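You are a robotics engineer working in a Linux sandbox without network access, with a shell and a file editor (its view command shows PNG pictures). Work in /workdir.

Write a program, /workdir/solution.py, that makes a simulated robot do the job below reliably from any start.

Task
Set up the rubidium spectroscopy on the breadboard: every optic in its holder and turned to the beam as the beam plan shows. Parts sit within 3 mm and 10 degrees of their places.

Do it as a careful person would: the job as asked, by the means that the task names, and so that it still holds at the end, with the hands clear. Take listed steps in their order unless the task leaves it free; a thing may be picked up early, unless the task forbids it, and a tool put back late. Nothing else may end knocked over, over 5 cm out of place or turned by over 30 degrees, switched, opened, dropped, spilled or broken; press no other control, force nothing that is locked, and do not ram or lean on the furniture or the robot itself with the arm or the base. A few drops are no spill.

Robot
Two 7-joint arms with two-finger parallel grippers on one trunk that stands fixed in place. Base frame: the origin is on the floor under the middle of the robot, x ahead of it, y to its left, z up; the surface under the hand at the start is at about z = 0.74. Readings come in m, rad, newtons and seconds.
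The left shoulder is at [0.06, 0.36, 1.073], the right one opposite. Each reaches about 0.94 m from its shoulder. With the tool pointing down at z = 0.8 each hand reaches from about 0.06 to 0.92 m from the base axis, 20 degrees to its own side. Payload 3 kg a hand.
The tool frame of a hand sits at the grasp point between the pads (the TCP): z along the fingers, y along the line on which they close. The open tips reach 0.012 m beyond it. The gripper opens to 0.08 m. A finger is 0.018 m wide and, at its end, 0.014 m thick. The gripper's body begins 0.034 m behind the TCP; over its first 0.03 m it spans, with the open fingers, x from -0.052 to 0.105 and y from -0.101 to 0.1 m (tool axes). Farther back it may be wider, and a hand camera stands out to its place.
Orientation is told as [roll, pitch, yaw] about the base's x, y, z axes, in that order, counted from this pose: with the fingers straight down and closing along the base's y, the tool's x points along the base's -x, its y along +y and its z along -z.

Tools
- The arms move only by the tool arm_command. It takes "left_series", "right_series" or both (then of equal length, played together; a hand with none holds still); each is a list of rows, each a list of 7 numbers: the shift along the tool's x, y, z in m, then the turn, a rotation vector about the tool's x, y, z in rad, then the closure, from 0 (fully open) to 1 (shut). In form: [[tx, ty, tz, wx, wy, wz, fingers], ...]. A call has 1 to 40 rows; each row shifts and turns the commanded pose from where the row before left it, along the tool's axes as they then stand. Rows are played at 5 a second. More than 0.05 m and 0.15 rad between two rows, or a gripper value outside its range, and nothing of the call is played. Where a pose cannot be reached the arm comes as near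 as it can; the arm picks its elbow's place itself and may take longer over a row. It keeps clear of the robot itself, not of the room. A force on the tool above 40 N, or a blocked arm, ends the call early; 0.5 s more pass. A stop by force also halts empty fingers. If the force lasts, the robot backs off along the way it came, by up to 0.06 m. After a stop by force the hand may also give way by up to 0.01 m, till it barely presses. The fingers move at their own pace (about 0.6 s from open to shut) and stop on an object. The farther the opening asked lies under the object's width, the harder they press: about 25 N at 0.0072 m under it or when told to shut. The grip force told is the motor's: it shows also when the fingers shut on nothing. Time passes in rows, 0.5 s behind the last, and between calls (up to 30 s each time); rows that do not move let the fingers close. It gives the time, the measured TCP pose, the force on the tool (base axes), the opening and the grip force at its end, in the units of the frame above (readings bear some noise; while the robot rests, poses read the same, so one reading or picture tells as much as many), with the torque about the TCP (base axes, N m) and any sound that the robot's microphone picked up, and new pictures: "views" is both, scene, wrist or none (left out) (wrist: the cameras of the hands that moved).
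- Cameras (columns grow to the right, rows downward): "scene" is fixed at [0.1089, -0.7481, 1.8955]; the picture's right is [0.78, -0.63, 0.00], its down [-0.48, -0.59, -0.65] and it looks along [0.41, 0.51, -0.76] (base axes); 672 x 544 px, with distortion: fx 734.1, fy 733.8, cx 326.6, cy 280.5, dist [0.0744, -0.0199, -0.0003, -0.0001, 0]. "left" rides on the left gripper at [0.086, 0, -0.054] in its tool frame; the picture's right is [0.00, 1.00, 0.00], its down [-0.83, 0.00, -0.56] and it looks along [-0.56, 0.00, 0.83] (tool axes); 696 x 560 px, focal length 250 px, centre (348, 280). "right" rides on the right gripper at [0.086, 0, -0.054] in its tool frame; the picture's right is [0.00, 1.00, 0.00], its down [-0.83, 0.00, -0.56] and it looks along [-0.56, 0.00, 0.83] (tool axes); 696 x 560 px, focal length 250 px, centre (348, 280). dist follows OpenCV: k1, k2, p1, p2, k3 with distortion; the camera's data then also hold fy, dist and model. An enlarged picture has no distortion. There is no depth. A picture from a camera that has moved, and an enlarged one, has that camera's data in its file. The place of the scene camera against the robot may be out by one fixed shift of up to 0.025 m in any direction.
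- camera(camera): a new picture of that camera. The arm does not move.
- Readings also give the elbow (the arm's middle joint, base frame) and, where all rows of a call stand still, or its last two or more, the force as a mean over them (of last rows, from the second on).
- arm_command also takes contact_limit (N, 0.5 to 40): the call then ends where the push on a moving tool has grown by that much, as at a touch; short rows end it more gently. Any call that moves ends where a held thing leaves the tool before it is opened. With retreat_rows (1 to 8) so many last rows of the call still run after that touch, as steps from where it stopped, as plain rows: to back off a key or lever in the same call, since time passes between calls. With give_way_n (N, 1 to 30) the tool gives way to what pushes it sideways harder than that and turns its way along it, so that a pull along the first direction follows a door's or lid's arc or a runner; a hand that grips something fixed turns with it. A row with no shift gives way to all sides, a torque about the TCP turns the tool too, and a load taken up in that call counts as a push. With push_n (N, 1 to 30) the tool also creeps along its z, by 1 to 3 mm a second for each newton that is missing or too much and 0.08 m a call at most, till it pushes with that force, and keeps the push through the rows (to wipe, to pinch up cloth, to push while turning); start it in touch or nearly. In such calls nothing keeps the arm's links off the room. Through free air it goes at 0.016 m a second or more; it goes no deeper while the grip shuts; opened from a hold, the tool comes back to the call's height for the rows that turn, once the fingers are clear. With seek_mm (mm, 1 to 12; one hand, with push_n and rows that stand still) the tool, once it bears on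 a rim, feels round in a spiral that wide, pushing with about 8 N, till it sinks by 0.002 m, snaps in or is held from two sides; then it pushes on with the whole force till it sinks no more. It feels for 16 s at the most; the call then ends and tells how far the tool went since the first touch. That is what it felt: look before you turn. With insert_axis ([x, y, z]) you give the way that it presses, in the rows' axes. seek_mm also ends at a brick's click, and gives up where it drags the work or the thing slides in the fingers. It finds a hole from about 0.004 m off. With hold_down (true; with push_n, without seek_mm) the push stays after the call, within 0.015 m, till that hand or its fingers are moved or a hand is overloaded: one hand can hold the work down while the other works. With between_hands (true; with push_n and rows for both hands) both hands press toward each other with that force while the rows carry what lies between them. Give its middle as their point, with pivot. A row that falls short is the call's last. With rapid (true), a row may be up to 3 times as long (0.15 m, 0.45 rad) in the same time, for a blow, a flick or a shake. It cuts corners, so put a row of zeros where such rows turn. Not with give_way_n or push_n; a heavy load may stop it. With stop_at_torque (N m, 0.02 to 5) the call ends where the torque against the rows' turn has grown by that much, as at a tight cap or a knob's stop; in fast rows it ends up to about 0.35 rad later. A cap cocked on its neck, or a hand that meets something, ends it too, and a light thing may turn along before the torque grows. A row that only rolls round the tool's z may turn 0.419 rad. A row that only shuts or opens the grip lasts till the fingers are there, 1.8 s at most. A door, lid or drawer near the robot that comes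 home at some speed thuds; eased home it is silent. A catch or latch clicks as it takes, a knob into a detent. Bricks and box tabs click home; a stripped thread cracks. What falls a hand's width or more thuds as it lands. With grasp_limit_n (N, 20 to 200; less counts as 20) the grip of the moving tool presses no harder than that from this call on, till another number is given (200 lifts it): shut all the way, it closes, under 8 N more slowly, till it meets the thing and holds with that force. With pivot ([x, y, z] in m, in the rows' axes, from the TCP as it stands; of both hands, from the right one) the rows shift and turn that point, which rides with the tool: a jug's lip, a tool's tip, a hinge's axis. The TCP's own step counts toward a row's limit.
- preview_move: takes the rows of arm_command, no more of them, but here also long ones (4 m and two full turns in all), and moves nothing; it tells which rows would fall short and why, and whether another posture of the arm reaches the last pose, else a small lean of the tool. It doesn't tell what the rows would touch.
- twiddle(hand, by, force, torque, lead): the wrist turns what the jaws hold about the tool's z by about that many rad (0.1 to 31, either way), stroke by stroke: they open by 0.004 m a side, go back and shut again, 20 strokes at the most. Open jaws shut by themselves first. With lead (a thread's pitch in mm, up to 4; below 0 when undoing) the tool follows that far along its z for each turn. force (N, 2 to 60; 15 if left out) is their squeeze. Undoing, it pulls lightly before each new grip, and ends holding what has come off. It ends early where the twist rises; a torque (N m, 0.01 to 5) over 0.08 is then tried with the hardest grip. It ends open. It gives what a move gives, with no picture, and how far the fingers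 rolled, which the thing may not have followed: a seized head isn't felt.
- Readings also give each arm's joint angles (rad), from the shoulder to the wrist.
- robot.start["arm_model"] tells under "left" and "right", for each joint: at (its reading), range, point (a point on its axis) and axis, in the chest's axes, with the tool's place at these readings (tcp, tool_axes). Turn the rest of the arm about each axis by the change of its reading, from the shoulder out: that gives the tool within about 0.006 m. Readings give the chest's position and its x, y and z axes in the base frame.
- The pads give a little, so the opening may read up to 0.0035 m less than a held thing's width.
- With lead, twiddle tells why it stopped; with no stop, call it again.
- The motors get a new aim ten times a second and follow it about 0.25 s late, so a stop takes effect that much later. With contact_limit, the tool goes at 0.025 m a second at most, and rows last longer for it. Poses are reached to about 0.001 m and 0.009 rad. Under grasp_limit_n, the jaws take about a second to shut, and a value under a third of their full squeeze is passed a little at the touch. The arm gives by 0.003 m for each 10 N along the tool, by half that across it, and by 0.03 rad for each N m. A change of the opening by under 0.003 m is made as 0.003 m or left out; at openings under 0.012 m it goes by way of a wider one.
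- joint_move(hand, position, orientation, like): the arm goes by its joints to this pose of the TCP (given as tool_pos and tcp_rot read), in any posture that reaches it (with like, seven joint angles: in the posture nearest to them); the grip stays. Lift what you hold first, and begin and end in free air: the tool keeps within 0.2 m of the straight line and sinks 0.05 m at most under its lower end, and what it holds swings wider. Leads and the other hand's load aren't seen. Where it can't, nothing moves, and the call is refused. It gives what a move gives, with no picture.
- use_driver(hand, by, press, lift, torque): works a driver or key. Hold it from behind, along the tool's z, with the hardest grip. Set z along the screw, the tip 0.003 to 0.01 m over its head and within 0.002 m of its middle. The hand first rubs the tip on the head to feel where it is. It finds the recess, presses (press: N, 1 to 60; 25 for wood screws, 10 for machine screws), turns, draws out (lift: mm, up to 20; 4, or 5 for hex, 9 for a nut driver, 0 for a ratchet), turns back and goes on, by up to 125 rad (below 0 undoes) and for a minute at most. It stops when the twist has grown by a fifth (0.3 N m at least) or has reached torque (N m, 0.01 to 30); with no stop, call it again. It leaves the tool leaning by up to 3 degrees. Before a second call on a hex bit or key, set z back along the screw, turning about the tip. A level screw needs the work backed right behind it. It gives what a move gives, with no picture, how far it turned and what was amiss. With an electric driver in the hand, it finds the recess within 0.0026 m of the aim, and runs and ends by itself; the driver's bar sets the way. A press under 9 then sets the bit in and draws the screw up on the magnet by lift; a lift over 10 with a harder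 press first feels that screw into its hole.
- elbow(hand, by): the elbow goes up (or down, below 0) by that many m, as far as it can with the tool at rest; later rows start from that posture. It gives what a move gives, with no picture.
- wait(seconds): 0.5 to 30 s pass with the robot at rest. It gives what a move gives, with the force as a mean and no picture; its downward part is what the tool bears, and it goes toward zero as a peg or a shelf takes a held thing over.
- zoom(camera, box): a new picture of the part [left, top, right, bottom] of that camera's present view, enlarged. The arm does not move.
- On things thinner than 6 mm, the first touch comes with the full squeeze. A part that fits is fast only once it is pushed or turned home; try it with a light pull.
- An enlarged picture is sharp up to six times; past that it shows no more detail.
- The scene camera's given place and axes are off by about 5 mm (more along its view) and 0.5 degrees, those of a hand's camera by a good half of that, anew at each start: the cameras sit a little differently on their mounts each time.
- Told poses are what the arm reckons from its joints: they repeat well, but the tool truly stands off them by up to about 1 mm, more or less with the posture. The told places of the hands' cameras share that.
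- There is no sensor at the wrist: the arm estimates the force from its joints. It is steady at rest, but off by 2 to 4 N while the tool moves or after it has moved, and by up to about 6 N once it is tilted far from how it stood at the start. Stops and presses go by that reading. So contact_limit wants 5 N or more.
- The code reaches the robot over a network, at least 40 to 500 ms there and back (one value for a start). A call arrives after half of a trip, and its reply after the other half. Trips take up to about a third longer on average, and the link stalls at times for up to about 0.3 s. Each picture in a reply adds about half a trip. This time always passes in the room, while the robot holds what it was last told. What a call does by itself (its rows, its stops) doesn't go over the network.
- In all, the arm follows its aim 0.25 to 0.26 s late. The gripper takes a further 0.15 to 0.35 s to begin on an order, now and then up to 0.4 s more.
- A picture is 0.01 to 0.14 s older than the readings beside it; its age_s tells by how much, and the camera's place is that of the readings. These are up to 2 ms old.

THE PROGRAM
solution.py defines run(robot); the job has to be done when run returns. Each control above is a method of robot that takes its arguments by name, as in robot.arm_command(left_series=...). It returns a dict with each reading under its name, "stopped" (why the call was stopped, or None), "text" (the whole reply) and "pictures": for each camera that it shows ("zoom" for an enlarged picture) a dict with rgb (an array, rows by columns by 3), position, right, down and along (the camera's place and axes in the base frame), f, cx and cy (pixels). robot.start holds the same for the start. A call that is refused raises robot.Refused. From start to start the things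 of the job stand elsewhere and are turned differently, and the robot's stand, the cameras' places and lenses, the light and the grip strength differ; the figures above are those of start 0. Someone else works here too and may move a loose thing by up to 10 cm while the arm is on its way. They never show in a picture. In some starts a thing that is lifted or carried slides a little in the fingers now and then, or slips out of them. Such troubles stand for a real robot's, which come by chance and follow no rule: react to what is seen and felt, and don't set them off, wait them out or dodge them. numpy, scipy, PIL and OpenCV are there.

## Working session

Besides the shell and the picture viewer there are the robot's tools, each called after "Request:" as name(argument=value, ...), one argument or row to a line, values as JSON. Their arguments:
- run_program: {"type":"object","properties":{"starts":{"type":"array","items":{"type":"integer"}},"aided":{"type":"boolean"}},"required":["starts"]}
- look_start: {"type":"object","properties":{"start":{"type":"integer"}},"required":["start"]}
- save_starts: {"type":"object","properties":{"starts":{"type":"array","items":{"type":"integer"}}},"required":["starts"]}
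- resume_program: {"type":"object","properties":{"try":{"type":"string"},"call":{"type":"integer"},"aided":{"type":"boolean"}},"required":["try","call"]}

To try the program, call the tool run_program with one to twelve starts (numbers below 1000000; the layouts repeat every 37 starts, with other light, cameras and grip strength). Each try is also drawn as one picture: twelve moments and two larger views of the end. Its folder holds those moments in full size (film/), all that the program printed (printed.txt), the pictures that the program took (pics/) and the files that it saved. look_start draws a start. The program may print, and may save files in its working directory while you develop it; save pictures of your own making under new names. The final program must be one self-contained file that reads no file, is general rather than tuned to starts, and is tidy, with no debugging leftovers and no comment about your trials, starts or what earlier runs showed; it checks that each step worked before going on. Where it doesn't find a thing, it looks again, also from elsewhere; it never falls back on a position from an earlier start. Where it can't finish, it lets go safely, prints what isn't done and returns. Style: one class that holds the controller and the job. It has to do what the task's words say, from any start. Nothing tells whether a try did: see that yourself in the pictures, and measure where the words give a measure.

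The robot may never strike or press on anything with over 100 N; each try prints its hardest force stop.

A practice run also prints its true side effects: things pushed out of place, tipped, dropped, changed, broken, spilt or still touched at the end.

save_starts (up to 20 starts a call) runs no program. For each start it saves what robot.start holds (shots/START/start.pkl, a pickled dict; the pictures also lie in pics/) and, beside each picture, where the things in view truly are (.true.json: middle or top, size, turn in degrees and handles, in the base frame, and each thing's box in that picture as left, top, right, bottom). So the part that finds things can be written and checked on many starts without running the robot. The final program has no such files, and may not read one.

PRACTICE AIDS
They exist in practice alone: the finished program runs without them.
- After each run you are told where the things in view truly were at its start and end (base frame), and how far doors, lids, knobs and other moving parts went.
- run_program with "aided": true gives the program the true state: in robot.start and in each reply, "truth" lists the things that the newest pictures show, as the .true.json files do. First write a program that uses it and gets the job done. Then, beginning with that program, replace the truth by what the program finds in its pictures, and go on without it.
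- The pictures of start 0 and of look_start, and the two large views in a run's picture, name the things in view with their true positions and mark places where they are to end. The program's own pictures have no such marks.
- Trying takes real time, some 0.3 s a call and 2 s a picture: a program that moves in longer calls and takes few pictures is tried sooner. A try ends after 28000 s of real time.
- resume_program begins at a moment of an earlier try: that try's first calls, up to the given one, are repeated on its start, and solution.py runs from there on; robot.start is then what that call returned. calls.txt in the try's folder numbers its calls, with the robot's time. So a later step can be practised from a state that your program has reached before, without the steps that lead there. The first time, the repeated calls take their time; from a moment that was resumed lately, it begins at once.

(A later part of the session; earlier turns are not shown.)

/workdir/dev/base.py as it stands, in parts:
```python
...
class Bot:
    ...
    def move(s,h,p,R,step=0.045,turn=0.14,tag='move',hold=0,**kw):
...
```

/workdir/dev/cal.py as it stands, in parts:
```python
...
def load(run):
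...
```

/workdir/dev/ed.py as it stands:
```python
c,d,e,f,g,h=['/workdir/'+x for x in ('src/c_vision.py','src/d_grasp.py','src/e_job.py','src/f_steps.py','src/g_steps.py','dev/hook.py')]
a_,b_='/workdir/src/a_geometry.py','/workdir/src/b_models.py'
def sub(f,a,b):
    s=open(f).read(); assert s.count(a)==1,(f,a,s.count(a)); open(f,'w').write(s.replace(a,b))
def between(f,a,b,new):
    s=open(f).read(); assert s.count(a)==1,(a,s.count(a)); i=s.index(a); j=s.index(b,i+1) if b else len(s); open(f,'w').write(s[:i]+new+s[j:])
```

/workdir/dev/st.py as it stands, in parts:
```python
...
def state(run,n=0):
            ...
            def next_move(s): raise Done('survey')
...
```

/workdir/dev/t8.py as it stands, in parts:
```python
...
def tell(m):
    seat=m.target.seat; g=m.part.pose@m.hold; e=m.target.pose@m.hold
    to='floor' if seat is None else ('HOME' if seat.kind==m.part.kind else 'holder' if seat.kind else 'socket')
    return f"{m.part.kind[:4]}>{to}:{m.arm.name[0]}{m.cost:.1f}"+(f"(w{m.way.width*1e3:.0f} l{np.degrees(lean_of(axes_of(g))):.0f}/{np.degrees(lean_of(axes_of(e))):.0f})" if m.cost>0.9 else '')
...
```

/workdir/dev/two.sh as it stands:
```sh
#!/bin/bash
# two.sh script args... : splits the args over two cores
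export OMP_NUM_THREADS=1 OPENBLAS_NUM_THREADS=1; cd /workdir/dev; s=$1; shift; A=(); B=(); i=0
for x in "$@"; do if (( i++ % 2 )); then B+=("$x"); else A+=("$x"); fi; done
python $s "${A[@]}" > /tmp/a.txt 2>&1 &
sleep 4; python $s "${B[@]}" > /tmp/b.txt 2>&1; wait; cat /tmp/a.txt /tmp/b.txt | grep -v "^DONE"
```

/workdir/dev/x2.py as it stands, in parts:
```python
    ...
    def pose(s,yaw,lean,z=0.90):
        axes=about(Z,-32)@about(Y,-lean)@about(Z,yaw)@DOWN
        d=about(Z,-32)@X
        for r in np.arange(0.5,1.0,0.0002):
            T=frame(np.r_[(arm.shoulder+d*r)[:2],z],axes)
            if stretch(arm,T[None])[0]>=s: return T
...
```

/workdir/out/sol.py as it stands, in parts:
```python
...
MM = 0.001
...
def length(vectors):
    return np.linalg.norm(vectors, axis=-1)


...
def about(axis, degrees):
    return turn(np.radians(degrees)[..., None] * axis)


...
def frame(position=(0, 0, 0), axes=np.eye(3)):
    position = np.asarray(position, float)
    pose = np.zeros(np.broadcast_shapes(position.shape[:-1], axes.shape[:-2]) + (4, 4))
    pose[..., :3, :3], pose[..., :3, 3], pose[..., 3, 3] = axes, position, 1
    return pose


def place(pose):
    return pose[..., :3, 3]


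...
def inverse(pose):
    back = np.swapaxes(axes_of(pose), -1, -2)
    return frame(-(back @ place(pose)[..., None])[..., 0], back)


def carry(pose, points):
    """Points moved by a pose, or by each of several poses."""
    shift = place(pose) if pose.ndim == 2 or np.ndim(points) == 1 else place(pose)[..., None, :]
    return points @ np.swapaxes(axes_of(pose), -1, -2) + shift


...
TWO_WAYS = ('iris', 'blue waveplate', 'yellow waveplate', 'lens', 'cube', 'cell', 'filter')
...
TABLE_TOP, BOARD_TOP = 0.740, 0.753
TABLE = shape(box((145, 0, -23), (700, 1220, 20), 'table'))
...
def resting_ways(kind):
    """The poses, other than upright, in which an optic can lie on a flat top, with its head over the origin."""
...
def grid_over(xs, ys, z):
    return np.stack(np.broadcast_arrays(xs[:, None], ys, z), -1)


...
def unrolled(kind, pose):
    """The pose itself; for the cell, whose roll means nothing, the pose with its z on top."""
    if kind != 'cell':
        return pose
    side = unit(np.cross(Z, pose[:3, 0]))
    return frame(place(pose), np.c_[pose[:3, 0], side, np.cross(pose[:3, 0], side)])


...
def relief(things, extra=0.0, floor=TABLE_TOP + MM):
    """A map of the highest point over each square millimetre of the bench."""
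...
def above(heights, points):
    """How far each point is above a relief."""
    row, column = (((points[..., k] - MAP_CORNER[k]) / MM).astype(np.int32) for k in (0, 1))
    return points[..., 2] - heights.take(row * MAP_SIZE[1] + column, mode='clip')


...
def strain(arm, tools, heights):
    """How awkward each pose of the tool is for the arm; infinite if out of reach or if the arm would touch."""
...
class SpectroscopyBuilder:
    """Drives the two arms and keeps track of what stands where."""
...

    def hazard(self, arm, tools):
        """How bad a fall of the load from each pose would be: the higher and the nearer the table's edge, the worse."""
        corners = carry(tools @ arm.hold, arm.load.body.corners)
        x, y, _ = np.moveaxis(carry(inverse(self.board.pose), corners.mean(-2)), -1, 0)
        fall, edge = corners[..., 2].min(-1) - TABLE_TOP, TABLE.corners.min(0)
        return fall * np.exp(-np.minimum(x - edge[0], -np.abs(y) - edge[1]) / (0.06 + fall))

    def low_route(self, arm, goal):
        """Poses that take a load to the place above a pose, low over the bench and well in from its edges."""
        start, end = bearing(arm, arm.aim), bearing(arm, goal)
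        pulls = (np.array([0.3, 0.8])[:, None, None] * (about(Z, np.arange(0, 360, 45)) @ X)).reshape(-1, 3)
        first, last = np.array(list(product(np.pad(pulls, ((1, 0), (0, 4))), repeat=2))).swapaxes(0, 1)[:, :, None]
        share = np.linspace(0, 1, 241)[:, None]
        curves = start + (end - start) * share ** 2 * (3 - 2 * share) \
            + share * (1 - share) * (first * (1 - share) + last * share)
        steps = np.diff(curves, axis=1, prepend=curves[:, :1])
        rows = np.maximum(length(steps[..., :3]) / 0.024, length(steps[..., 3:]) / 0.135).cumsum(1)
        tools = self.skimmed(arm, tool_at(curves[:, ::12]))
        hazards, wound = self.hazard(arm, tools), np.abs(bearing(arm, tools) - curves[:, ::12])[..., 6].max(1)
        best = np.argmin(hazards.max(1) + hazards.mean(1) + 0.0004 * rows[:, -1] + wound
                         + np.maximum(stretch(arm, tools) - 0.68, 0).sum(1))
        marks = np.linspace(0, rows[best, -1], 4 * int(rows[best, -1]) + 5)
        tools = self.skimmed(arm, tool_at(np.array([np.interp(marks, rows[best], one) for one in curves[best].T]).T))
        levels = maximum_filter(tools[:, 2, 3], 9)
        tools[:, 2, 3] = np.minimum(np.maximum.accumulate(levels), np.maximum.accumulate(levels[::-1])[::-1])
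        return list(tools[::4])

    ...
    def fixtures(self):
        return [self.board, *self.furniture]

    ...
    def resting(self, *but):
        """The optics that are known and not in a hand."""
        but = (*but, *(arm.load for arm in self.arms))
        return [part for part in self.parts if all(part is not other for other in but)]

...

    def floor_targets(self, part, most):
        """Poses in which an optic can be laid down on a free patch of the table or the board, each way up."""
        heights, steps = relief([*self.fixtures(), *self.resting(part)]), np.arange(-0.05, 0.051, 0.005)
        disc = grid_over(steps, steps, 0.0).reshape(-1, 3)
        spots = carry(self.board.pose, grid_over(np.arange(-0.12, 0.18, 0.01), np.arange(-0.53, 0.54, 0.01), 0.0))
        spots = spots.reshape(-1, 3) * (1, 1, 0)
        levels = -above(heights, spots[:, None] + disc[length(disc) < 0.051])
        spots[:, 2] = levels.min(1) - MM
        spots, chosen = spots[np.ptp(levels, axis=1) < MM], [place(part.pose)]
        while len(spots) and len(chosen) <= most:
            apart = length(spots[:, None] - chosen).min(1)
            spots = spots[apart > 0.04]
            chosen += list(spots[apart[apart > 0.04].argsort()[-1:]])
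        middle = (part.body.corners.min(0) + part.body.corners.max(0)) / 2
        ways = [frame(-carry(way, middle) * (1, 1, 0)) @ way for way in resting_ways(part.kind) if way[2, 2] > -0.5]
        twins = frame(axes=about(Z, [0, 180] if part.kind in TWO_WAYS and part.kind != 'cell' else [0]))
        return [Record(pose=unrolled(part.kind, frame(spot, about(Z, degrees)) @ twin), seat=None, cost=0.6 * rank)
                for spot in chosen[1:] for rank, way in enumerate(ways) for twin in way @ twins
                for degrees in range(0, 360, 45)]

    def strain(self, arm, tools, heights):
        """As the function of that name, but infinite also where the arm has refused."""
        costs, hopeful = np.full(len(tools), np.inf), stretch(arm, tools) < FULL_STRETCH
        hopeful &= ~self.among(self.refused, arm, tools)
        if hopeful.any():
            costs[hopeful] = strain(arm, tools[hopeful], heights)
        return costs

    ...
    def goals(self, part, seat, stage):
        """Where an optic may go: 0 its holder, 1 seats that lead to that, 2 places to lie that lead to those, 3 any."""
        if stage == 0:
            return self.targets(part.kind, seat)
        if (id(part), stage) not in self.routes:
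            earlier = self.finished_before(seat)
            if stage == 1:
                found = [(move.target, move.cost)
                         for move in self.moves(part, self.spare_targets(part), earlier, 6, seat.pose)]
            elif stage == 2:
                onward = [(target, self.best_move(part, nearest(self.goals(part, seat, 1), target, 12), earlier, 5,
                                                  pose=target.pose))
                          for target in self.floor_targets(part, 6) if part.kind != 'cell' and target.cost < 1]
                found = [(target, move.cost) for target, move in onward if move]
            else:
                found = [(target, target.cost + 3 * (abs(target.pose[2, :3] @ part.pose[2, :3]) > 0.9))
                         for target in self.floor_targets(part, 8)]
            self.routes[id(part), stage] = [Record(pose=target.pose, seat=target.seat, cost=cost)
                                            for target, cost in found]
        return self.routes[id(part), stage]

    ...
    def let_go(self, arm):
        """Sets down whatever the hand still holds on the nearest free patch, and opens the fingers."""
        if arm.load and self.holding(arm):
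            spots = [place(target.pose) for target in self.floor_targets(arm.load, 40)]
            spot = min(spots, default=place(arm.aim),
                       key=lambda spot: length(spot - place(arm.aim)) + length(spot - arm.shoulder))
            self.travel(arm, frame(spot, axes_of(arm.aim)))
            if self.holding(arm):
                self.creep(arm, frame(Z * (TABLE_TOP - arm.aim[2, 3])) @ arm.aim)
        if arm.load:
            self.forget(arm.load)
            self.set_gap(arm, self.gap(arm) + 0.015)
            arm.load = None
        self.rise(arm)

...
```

```bash
cd /workdir/dev && cat > /tmp/p.py <<'E'
from ed import *
between(f,"    def floor_targets(self, part, most):","    def strain(self, arm, tools, heights):",'''    def free_patches(self, part, most):
        """Free patches of the table or the board, each with a cost for being near an edge or near another optic."""
        heights, steps = relief([*self.fixtures(), *self.resting(part)]), np.arange(-0.05, 0.051, 0.005)
        disc = grid_over(steps, steps, 0.0).reshape(-1, 3)
        spots = carry(self.board.pose, grid_over(np.arange(-0.12, 0.18, 0.01), np.arange(-0.53, 0.54, 0.01), 0.0))
        spots = spots.reshape(-1, 3) * (1, 1, 0)
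        levels = -above(heights, spots[:, None] + disc[length(disc) < 0.051])
        spots[:, 2] = levels.min(1) - MM
        spots = spots[np.ptp(levels, axis=1) < MM]
        costs = 2 * np.exp(-self.from_edge(spots) / 0.07)
        costs += 0.5 * np.any([length((spots - carry(other.pose, other.body.head))[:, :2]) < 0.1
                               for other in self.resting(part)], 0)
        apart, patches = length(spots - place(part.pose)), []
        while len(patches) < most and (apart > 0.04).any():
            best = np.argmax(np.minimum(apart, 0.2) - 0.1 * costs + (apart > 0.04))
            patches.append((spots[best], costs[best] - costs.min()))
            apart = np.minimum(apart, length(spots - spots[best]))
        return patches

    def floor_targets(self, part, most, ranks=6):
        """Poses in which an optic can be laid down on a free patch, in the steadiest of its ways to lie."""
        middle = (part.body.corners.min(0) + part.body.corners.max(0)) / 2
        ways = [frame(-carry(way, middle) * (1, 1, 0)) @ way for way in resting_ways(part.kind) if way[2, 2] > -0.5]
        twins = frame(axes=about(Z, [0, 180] if part.kind in TWO_WAYS and part.kind != 'cell' else [0]))
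        return [Record(pose=unrolled(part.kind, frame(spot, about(Z, degrees)) @ twin), seat=None,
                       cost=cost + 0.6 * rank)
                for spot, cost in self.free_patches(part, most) for rank, way in enumerate(ways[:ranks])
                for twin in way @ twins for degrees in range(0, 360, 45)]

''')
sub(f,"""                          for target in self.floor_targets(part, 6) if part.kind != 'cell' and target.cost < 1]
                found = [(target, move.cost) for target, move in onward if move]""","""                          for target in self.floor_targets(part, 6, 2) if part.kind != 'cell']
                found = [(target, target.cost + move.cost) for target, move in onward if move]""")
between(e,"    def hazard(self, arm, tools):","    def low_route(",'''    def from_edge(self, points):
        """How far in the points are from the table's front and side edges."""
        x, y, _ = np.moveaxis(carry(inverse(self.board.pose), points), -1, 0)
        front, side, _ = TABLE.corners.min(0)
        return np.minimum(x - front, -np.abs(y) - side)

    def hazard(self, arm, tools):
        """How bad a fall of the load from each pose would be: the higher and the nearer the table's edge, the worse."""
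        corners = carry(tools @ arm.hold, arm.load.body.corners)
        fall = corners[..., 2].min(-1) - TABLE_TOP
        return fall * np.exp(-self.from_edge(corners.mean(-2)) / (0.06 + fall))

''')
sub(g,"spots = [place(target.pose) for target in self.floor_targets(arm.load, 40)]","spots = [spot for spot, _ in self.free_patches(arm.load, 40)]")
E
PYTHONPATH=.:$PYTHONPATH python /tmp/p.py; cat > /tmp/p.py <<'E'
from st import *
for run,n in (('021_start37',399),('021_start41',217),('021_start46',830),('021_start44',237)):
    b=state(run,n); p=[p for p in b.parts if p.pose[2,2]<.9][0]
    print(run,[(vv_((carry(inverse(b.board.pose),s))[:2]),round(c,1)) for s,c in b.free_patches(p,8)])
E
PYTHONPATH=.:$PYTHONPATH python /tmp/p.py; cat > t40.py <<'E'
# plan from a state until the first lying part is seated. t40.py RUN:n ...
from st import *
from t8 import tell
for a in sys.argv[1:]:
    run,n=a.split(':'); b=state(run,int(n)); b.say=lambda *a:None; t0=time.time(); o=[]
    odd=[p for p in b.parts if p.kind!='cell' and p.pose[2,2]<.99]
    for k in range(12):
        m=SpectroscopyBuilder.next_move(b)
        if not m: break
        o.append(tell(m)+(vv_(place(inverse(b.board.pose)@m.target.pose)[:2]) if m.target.seat is None else '') if m.way else 'DRAG %s%s'%(m.part.kind[:4],(1e3*m.shift[:2]).round()))
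        m.way or b.trails.append((m.part.kind,np.linspace(0,1,8)[:,None]*m.shift+carry(m.part.pose,m.part.body.centre)))
        m.part.pose=unrolled(m.part.kind,m.target.pose) if m.way else frame(m.shift)@m.part.pose; m.part.moved+=1
        if all(p.pose[2,2]>.99 for p in odd): break
    print(a,'ok' if all(p.pose[2,2]>.99 for p in odd) else 'STUCK',' '.join(o),f't{time.time()-t0:.0f}',flush=True)
E
time ./two.sh t40.py 021_start37:399 021_start41:217 021_start41:389 021_start41:623 021_start41:871 021_start41:969 021_start41:993 021_start41:1093 021_start46:565 021_start46:951 021_start44:215 021_start37:47
```

```text
021_start37 [('(170.0 260.0)', np.float64(0.0)), ('(30.0 430.0)', np.float64(0.1)), ('(160.0 -450.0)', np.float64(0.2)), ('(-30.0 -460.0)', np.float64(0.2)), ('(170.0 400.0)', np.float64(0.1)), ('(-120.0 530.0)', np.float64(0.6)), ('(120.0 510.0)', np.float64(0.5)), ('(-70.0 440.0)', np.float64(0.3))]
021_start41 [('(80.0 -170.0)', np.float64(0.0)), ('(-30.0 440.0)', np.float64(0.1)), ('(-50.0 -460.0)', np.float64(0.2)), ('(-70.0 140.0)', np.float64(0.3)), ('(170.0 -510.0)', np.float64(0.4)), ('(170.0 490.0)', np.float64(0.8)), ('(60.0 -500.0)', np.float64(0.4)), ('(-120.0 530.0)', np.float64(0.6))]
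021_start46 [('(160.0 -430.0)', np.float64(0.0)), ('(-40.0 450.0)', np.float64(0.1)), ('(-50.0 -480.0)', np.float64(0.2)), ('(80.0 -170.0)', np.float64(0.4)), ('(120.0 450.0)', np.float64(0.1)), ('(-80.0 170.0)', np.float64(0.7)), ('(60.0 -460.0)', np.float64(0.1)), ('(40.0 450.0)', np.float64(0.1))]
021_start44 [('(170.0 260.0)', np.float64(0.0)), ('(-20.0 430.0)', np.float64(0.1)), ('(-70.0 -480.0)', np.float64(0.3)), ('(170.0 480.0)', np.float64(0.3)), ('(130.0 -510.0)', np.float64(0.5)), ('(-70.0 140.0)', np.float64(0.8)), ('(-120.0 530.0)', np.float64(0.6)), ('(170.0 340.0)', np.float64(0.0))]
021_start37:399 ok yell>floor:r4.2(w12 l14/28)(-3.9 -486.1) mirr>socket:r0.1 yell>HOME:r2.1(w12 l17/60) t48
021_start41:389 ok mirr>floor:l4.1(w38 l39/37)(77.5 -61.4) mirr>socket:l0.2 mirr>socket:r3.6(w18 l31/60) t23
021_start41:871 ok mirr>socket:r0.1 mirr>floor:l3.1(w38 l24/0)(-30.0 402.0) mirr>socket:l1.1(w38 l30/60) t33
021_start41:993 ok mirr>floor:l4.6(w18 l31/60)(-59.0 465.5) mirr>socket:l4.1(w18 l45/45) t16
021_start46:565 ok iris>floor:r2.7(w38 l2/0)(202.0 -430.0) iris>socket:r1.8(w38 l30/60) t46
021_start44:215 ok mirr>socket:r0.1 dump>floor:l6.6(w23 l6/7)(145.3 284.6) mirr>socket:l0.1 dump>holder:l4.1(w23 l40/60) t57
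021_start41:217 ok mirr>floor:l7.0(w38 l28/22)(-27.5 478.6) mirr>socket:l0.1 mirr>socket:l3.4(w18 l31/60) t29
021_start41:623 ok mirr>socket:r0.1 mirr>floor:r7.7(w18 l36/7)(-0.9 -434.5) mirr>HOME:r3.4(w18 l31/60) t30
021_start41:969 ok mirr>floor:l5.1(w38 l46/30)(72.7 468.6) mirr>floor:l6.7(w13 l40/49)(-30.6 476.7) mirr>socket:l1.3(w38 l31/45) t33
021_start41:1093 ok mirr>floor:l6.1(w13 l29/26)(-42.7 411.4) mirr>floor:l5.0(w38 l39/37)(195.5 459.0) lens>socket:l0.1 mirr>HOME:l3.4(w18 l31/60) t38
021_start46:951 ok mirr>floor:l6.5(w38 l34/27)(-3.3 460.7) mirr>HOME:l1.9(w38 l31/45) t24
021_start37:47 ok mirr>floor:r3.4(w38 l15/15)(-40.0 -452.0) mirr>socket:r1.1(w38 l30/60) t20
real	3m47.017s
user	5m34.590s
sys	0m2.246s
```

```bash
cd /workdir && ls && cat dev/mk.sh dev/build.sh dev/hook.py && wc -l src/*
```

```text
__pycache__
dev
out
pics
runs
shots
solution.py
src
start0
#!/bin/bash
# mk.sh [final] : builds solution.py with (default) or without the dev hook
cd /workdir; dev/build.sh
if [ "$1" = final ]; then cp out/sol.py solution.py; else cat out/sol.py dev/hook.py > solution.py; fi
python -m py_compile solution.py && python -m pyflakes out/sol.py 2>/dev/null; wc -l solution.py
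#!/bin/bash
cd /workdir; cat src/*.py > out/sol.py


# ======== DEV HOOK (not part of the final file)
import pickle as _pk, time as _tm, traceback as _tb, os as _os
_NAMES={'rubidium vapour cell':'cell','mirror mount':'mirror','green lens holder':'lens','red beam collimator':'collimator','beam dump':'dump','orange photodiode':'photodiode','white iris':'iris','purple filter holder':'filter','splitter cube':'cube','blue waveplate':'blue waveplate','yellow waveplate':'yellow waveplate'}
_LIMIT=3600
class _Watch(Exception): pass
class _Rec:
    def __init__(s,robot,keep=True):
        s.r=robot; s.start=robot.start; s.Refused=robot.Refused; s.n=0; s.truth=[]; s.clock=0; s.pics=0
        s.f=open('calls.pkl','wb') if keep else None; s.dump('start',{},robot.start); s.out=open('log.txt','w') if keep else None; s.t0=_tm.time()
    def dump(s,name,kw,r):
        if isinstance(r,dict):
            if r.get('truth'): s.truth=r['truth']
            s.clock=r.get('clock',s.clock); s.pics+=len(r.get('pictures') or {})
            if s.f: r={**r,'pictures':{k:{**p,'rgb':cv2.imencode('.png',p['rgb'],[cv2.IMWRITE_PNG_COMPRESSION,1])[1]} for k,p in (r.get('pictures') or {}).items()}}
        if s.f: _pk.dump((name,kw,r),s.f); s.f.flush()
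    def say(s,*a):
        line=f'[{s.n} {s.clock:.0f}s {_tm.time()-s.t0:.0f}r] '+' '.join(map(str,a))
        if s.out: s.out.write(line+'\n'); s.out.flush()
        else: print(line,flush=True)
    def __getattr__(s,name):
        def call(**kw):
            s.n+=1
            if s.f and _tm.time()-s.t0>_LIMIT: raise _Watch()
            try: r=getattr(s.r,name)(**kw)
            except s.Refused as e: s.dump(name,kw,str(e)); s.say('REFUSED',name,e); raise
            s.dump(name,kw,r)
            if r.get('stopped') and 'contact_limit' not in kw: s.say('STOPPED',name,r['stopped'])
            if name=='preview_move' and 'every row is in reach' not in r['text']: s.say('PREVIEW',r['text'][:300].replace('\n',' '))
            for l in r.get('text','').split('\n'):
                if 'heard' in l or 'sound' in l: s.say('TEXT',l[:300])
            return r
        return call
def _v(v,k=1e3): return '('+' '.join(f'{x*k:.1f}' for x in v)+')'
class _Dev(SpectroscopyBuilder):
    def say(s,*a): s.robot.say(*a)
    def err(s,kind,pose):
        T=[t for t in s.robot.truth if _NAMES.get(t['name'])==kind]
        if not T: return ''
        cs=SHAPES[kind].corners; cs=cs[cs[:,2]<{'iris':.077,'dump':.069}.get(kind,1)]; c=carry(pose,(cs.min(0)+cs.max(0))/2)
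        t=min(T,key=lambda t:length(c-t['centre'])); m=180 if kind in TWO_WAYS else 360
        yaw=(np.degrees(np.arctan2(pose[1,0],pose[0,0]))-t['yaw']+m/2)%m-m/2
        return f"ERR{_v(c-t['centre'])} y{yaw:.0f} t{np.degrees(np.arccos(np.clip(pose[2,2],-1,1))):.0f}/{t['tilt']}"
    def next_move(s):
        if s.robot.f: _pk.dump((s.robot.n,dict(mounts=[a.mount for a in s.arms],board=s.board.pose,furn=[(f.side,len(f.body.solids)==1,f.pose) for f in s.furniture],parts=[(p.kind,p.pose) for p in s.parts])),open('states.pkl','ab'))
        t=_tm.time(); m=super().next_move()
        if m:
            s.count=getattr(s,'count',0)+1
            if s.count>45: raise _Watch()
            if m.way is None: s.say(f"DRAG {m.part.kind} {m.arm.name} lean{np.degrees(lean_of(axes_of(m.tool))):.0f} at{_v(place(m.tool))} by{_v(m.shift)} t{_tm.time()-t:.0f}"); return m
            seat=m.target.seat; to='floor' if seat is None else 'HOME' if seat.kind==m.part.kind else 'holder' if seat.kind else 'socket'
            s.say(f"MOVE {m.part.kind}>{to} {m.arm.name} c{m.cost:.1f} w{m.way.width*1e3:.0f} g{m.gap*1e3:.0f} lean{np.degrees(lean_of(axes_of(m.part.pose@m.hold))):.0f}/{np.degrees(lean_of(axes_of(m.target.pose@m.hold))):.0f} from{_v(place(m.part.pose))} t{_tm.time()-t:.0f}")
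        return m
    def take_stock(s,views):
        super().take_stock(views); s.say('STOCK board',_v(place(s.board.pose)),'missing',s.missing(),[f'{p.kind[:4]}{p.score*100:.0f}' for p in s.parts],[f'{f.score:.2f}' for f in s.furniture])
    def remeasure(s,move,views):
        old=move.part.pose; r=super().remeasure(move,views); p=move.part
        s.say('  meas',len(views),'shift',_v(place(p.pose)-place(old)),s.err(p.kind,p.pose),f'c{r.cost:.1f}' if r else 'NONE'); return r
    def doubted(s,part,clues):
        r=super().doubted(part,clues)
        if r: s.say('  DOUBT',part.kind,len(clues),f'{rate(part.kind,part.pose[None],clues,0.002)[0]:.2f}',s.err(part.kind,part.pose))
        return r
    def refit(s,part,views):
        g=settle(part.kind,part.pose,s.clues(part,views)); r=super().refit(part,views)
        if not r or g.score+g.support<0.45: s.say('  WEAK' if r else '  GONE',part.kind,len(views),f'sc{g.score:.2f} sup{g.support:.2f}',s.err(part.kind,part.pose))
        return r
    def look_again(s,points,everywhere=False):
        if points: s.say('  LOOK AGAIN',[_v(p) for p in points],everywhere)
        old={id(p):p.pose for p in s.parts}; keep=list(s.parts); super().look_again(points,everywhere)
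        for p in s.resting():
            if id(p) not in old or length(place(p.pose)-place(old[id(p)]))>0.002: s.say('   now',p.kind,_v(place(p.pose)),f'up{p.pose[2,2]:.2f} s{p.score:.2f}','new' if id(p) not in old else 'shifted',s.err(p.kind,p.pose))
        if s.missing(): s.say('   MISSING',s.missing())
    def grip(s,move):
        r=super().grip(move); s.say('  grip',r,f'gap{s.gap(move.arm)*1e3:.1f} F{s.readings[move.arm.name+"_grip_force"]}'); return r
    def mishap(s,move):
        s.say('  MISHAP',_v(place(s.tool(move.arm))-place(move.part.pose@move.hold)),f'gap{s.gap(move.arm)*1e3:.1f}',s.readings['stopped']); super().mishap(move)
    def measure_load(s,arm,view,seat=None):
        old=arm.hold; r=super().measure_load(arm,view,seat); c=arm.load.body.head
        s.say('  load',f's{r:.2f} d',_v(carry(arm.hold,c)-carry(old,c)),_v(turn_of(axes_of(arm.hold)@axes_of(old).T),57.3),f'gap{s.gap(arm)*1e3:.1f}',s.err(arm.load.kind,view.tool@arm.hold)); return r
    def sight_seat(s,arm,target):
        r=super().sight_seat(arm,target); s.say('  seat',_v(place(r)-place(target.pose))); s.goal=r@inverse(arm.hold); return r
    def creep(s,arm,*poses):
        r=super().creep(arm,*poses)
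        if not r: s.say('  touch',_v(place(s.tool(arm))-place(poses[-1])),'F',s.readings[arm.name+'_contact_force'],str(s.readings['stopped'])[:40])
        return r
    def follow(s,arm,poses,stride=0.048,**kw):
        r=super().follow(arm,poses,stride,**kw)
        if 'seek_mm' in kw: s.say('  SEEK',_v(place(s.tool(arm))-place(poses[-1])),str(s.readings['stopped'])[28:70])
        return r
    def push_home(s,arm,goal,rim):
        r=super().push_home(arm,goal,rim); s.say('  home' if r else '  NOT HOME',_v(place(s.tool(arm))-place(goal)),'F',s.readings[arm.name+'_contact_force']); return r
    def low_route(s,arm,goal):
        W=super().low_route(arm,goal); A=np.array(W); fall=(carry(A@arm.hold,arm.load.body.corners)[...,2].min(-1)-0.74)*1e3
        s.say(f'  route rows{len(W)} fall {fall[0]:.0f} {fall.max():.0f} {fall[-1]:.0f} haz{s.hazard(arm,A).max()*1e3:.0f}'); return W
    def come_over(s,arm,tool,low=False):
        r=super().come_over(arm,tool,low)
        if not r: s.say('  NO ROOM',arm.name,_v(place(s.tool(arm))-place(s.lifted(arm,tool))),s.readings[arm.name+'_joint angles'])
        return r
    def lower(s,arm,target):
        r=super().lower(arm,target)
        if not r: s.say('  LOWER FAILED')
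        return r
    def release(s,move):
        super().release(move); s.say('  put',s.err(move.part.kind,move.part.pose))
    def untangle(s,arm): s.say('  UNTANGLE',arm.name,_v(place(s.tool(arm)))); super().untangle(arm)
    def let_go(s,arm):
        if arm.load: s.say('  LET GO',arm.load.kind,f'gap{s.gap(arm)*1e3:.1f}',_v(place(s.tool(arm))))
        super().let_go(arm)
    def check_board(s):
        super().check_board()
        for seat in s.holders:
            ps=[p for p in s.parts if p.kind==seat.kind]
            if ps:
                p=min(ps,key=lambda p:length(place(p.pose)-place(seat.pose))); o=inverse(seat.pose)@p.pose; m=180 if p.kind in TWO_WAYS else 360
                s.say('  check',p.kind,_v(place(p.pose)-place(seat.pose)),f'y{(np.degrees(np.arctan2(o[1,0],o[0,0]))+m/2)%m-m/2:.1f}',s.is_placed(p,seat),s.err(p.kind,p.pose))
def run(robot,keep=True):
    r=_Rec(robot,keep)
    try: _Dev(r).run()
    except Exception: r.say(_tb.format_exc()); print(_tb.format_exc()[-700:])
    print('calls',r.n,'pics',r.pics,'clock',r.clock,'real',round(_tm.time()-r.t0),'MB',__import__('resource').getrusage(0).ru_maxrss//1024)
   169 src/a_geometry.py
    81 src/b_models.py
   523 src/c_vision.py
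   259 src/d_grasp.py
   434 src/e_job.py
   260 src/f_steps.py
   328 src/g_steps.py
  2054 total
```

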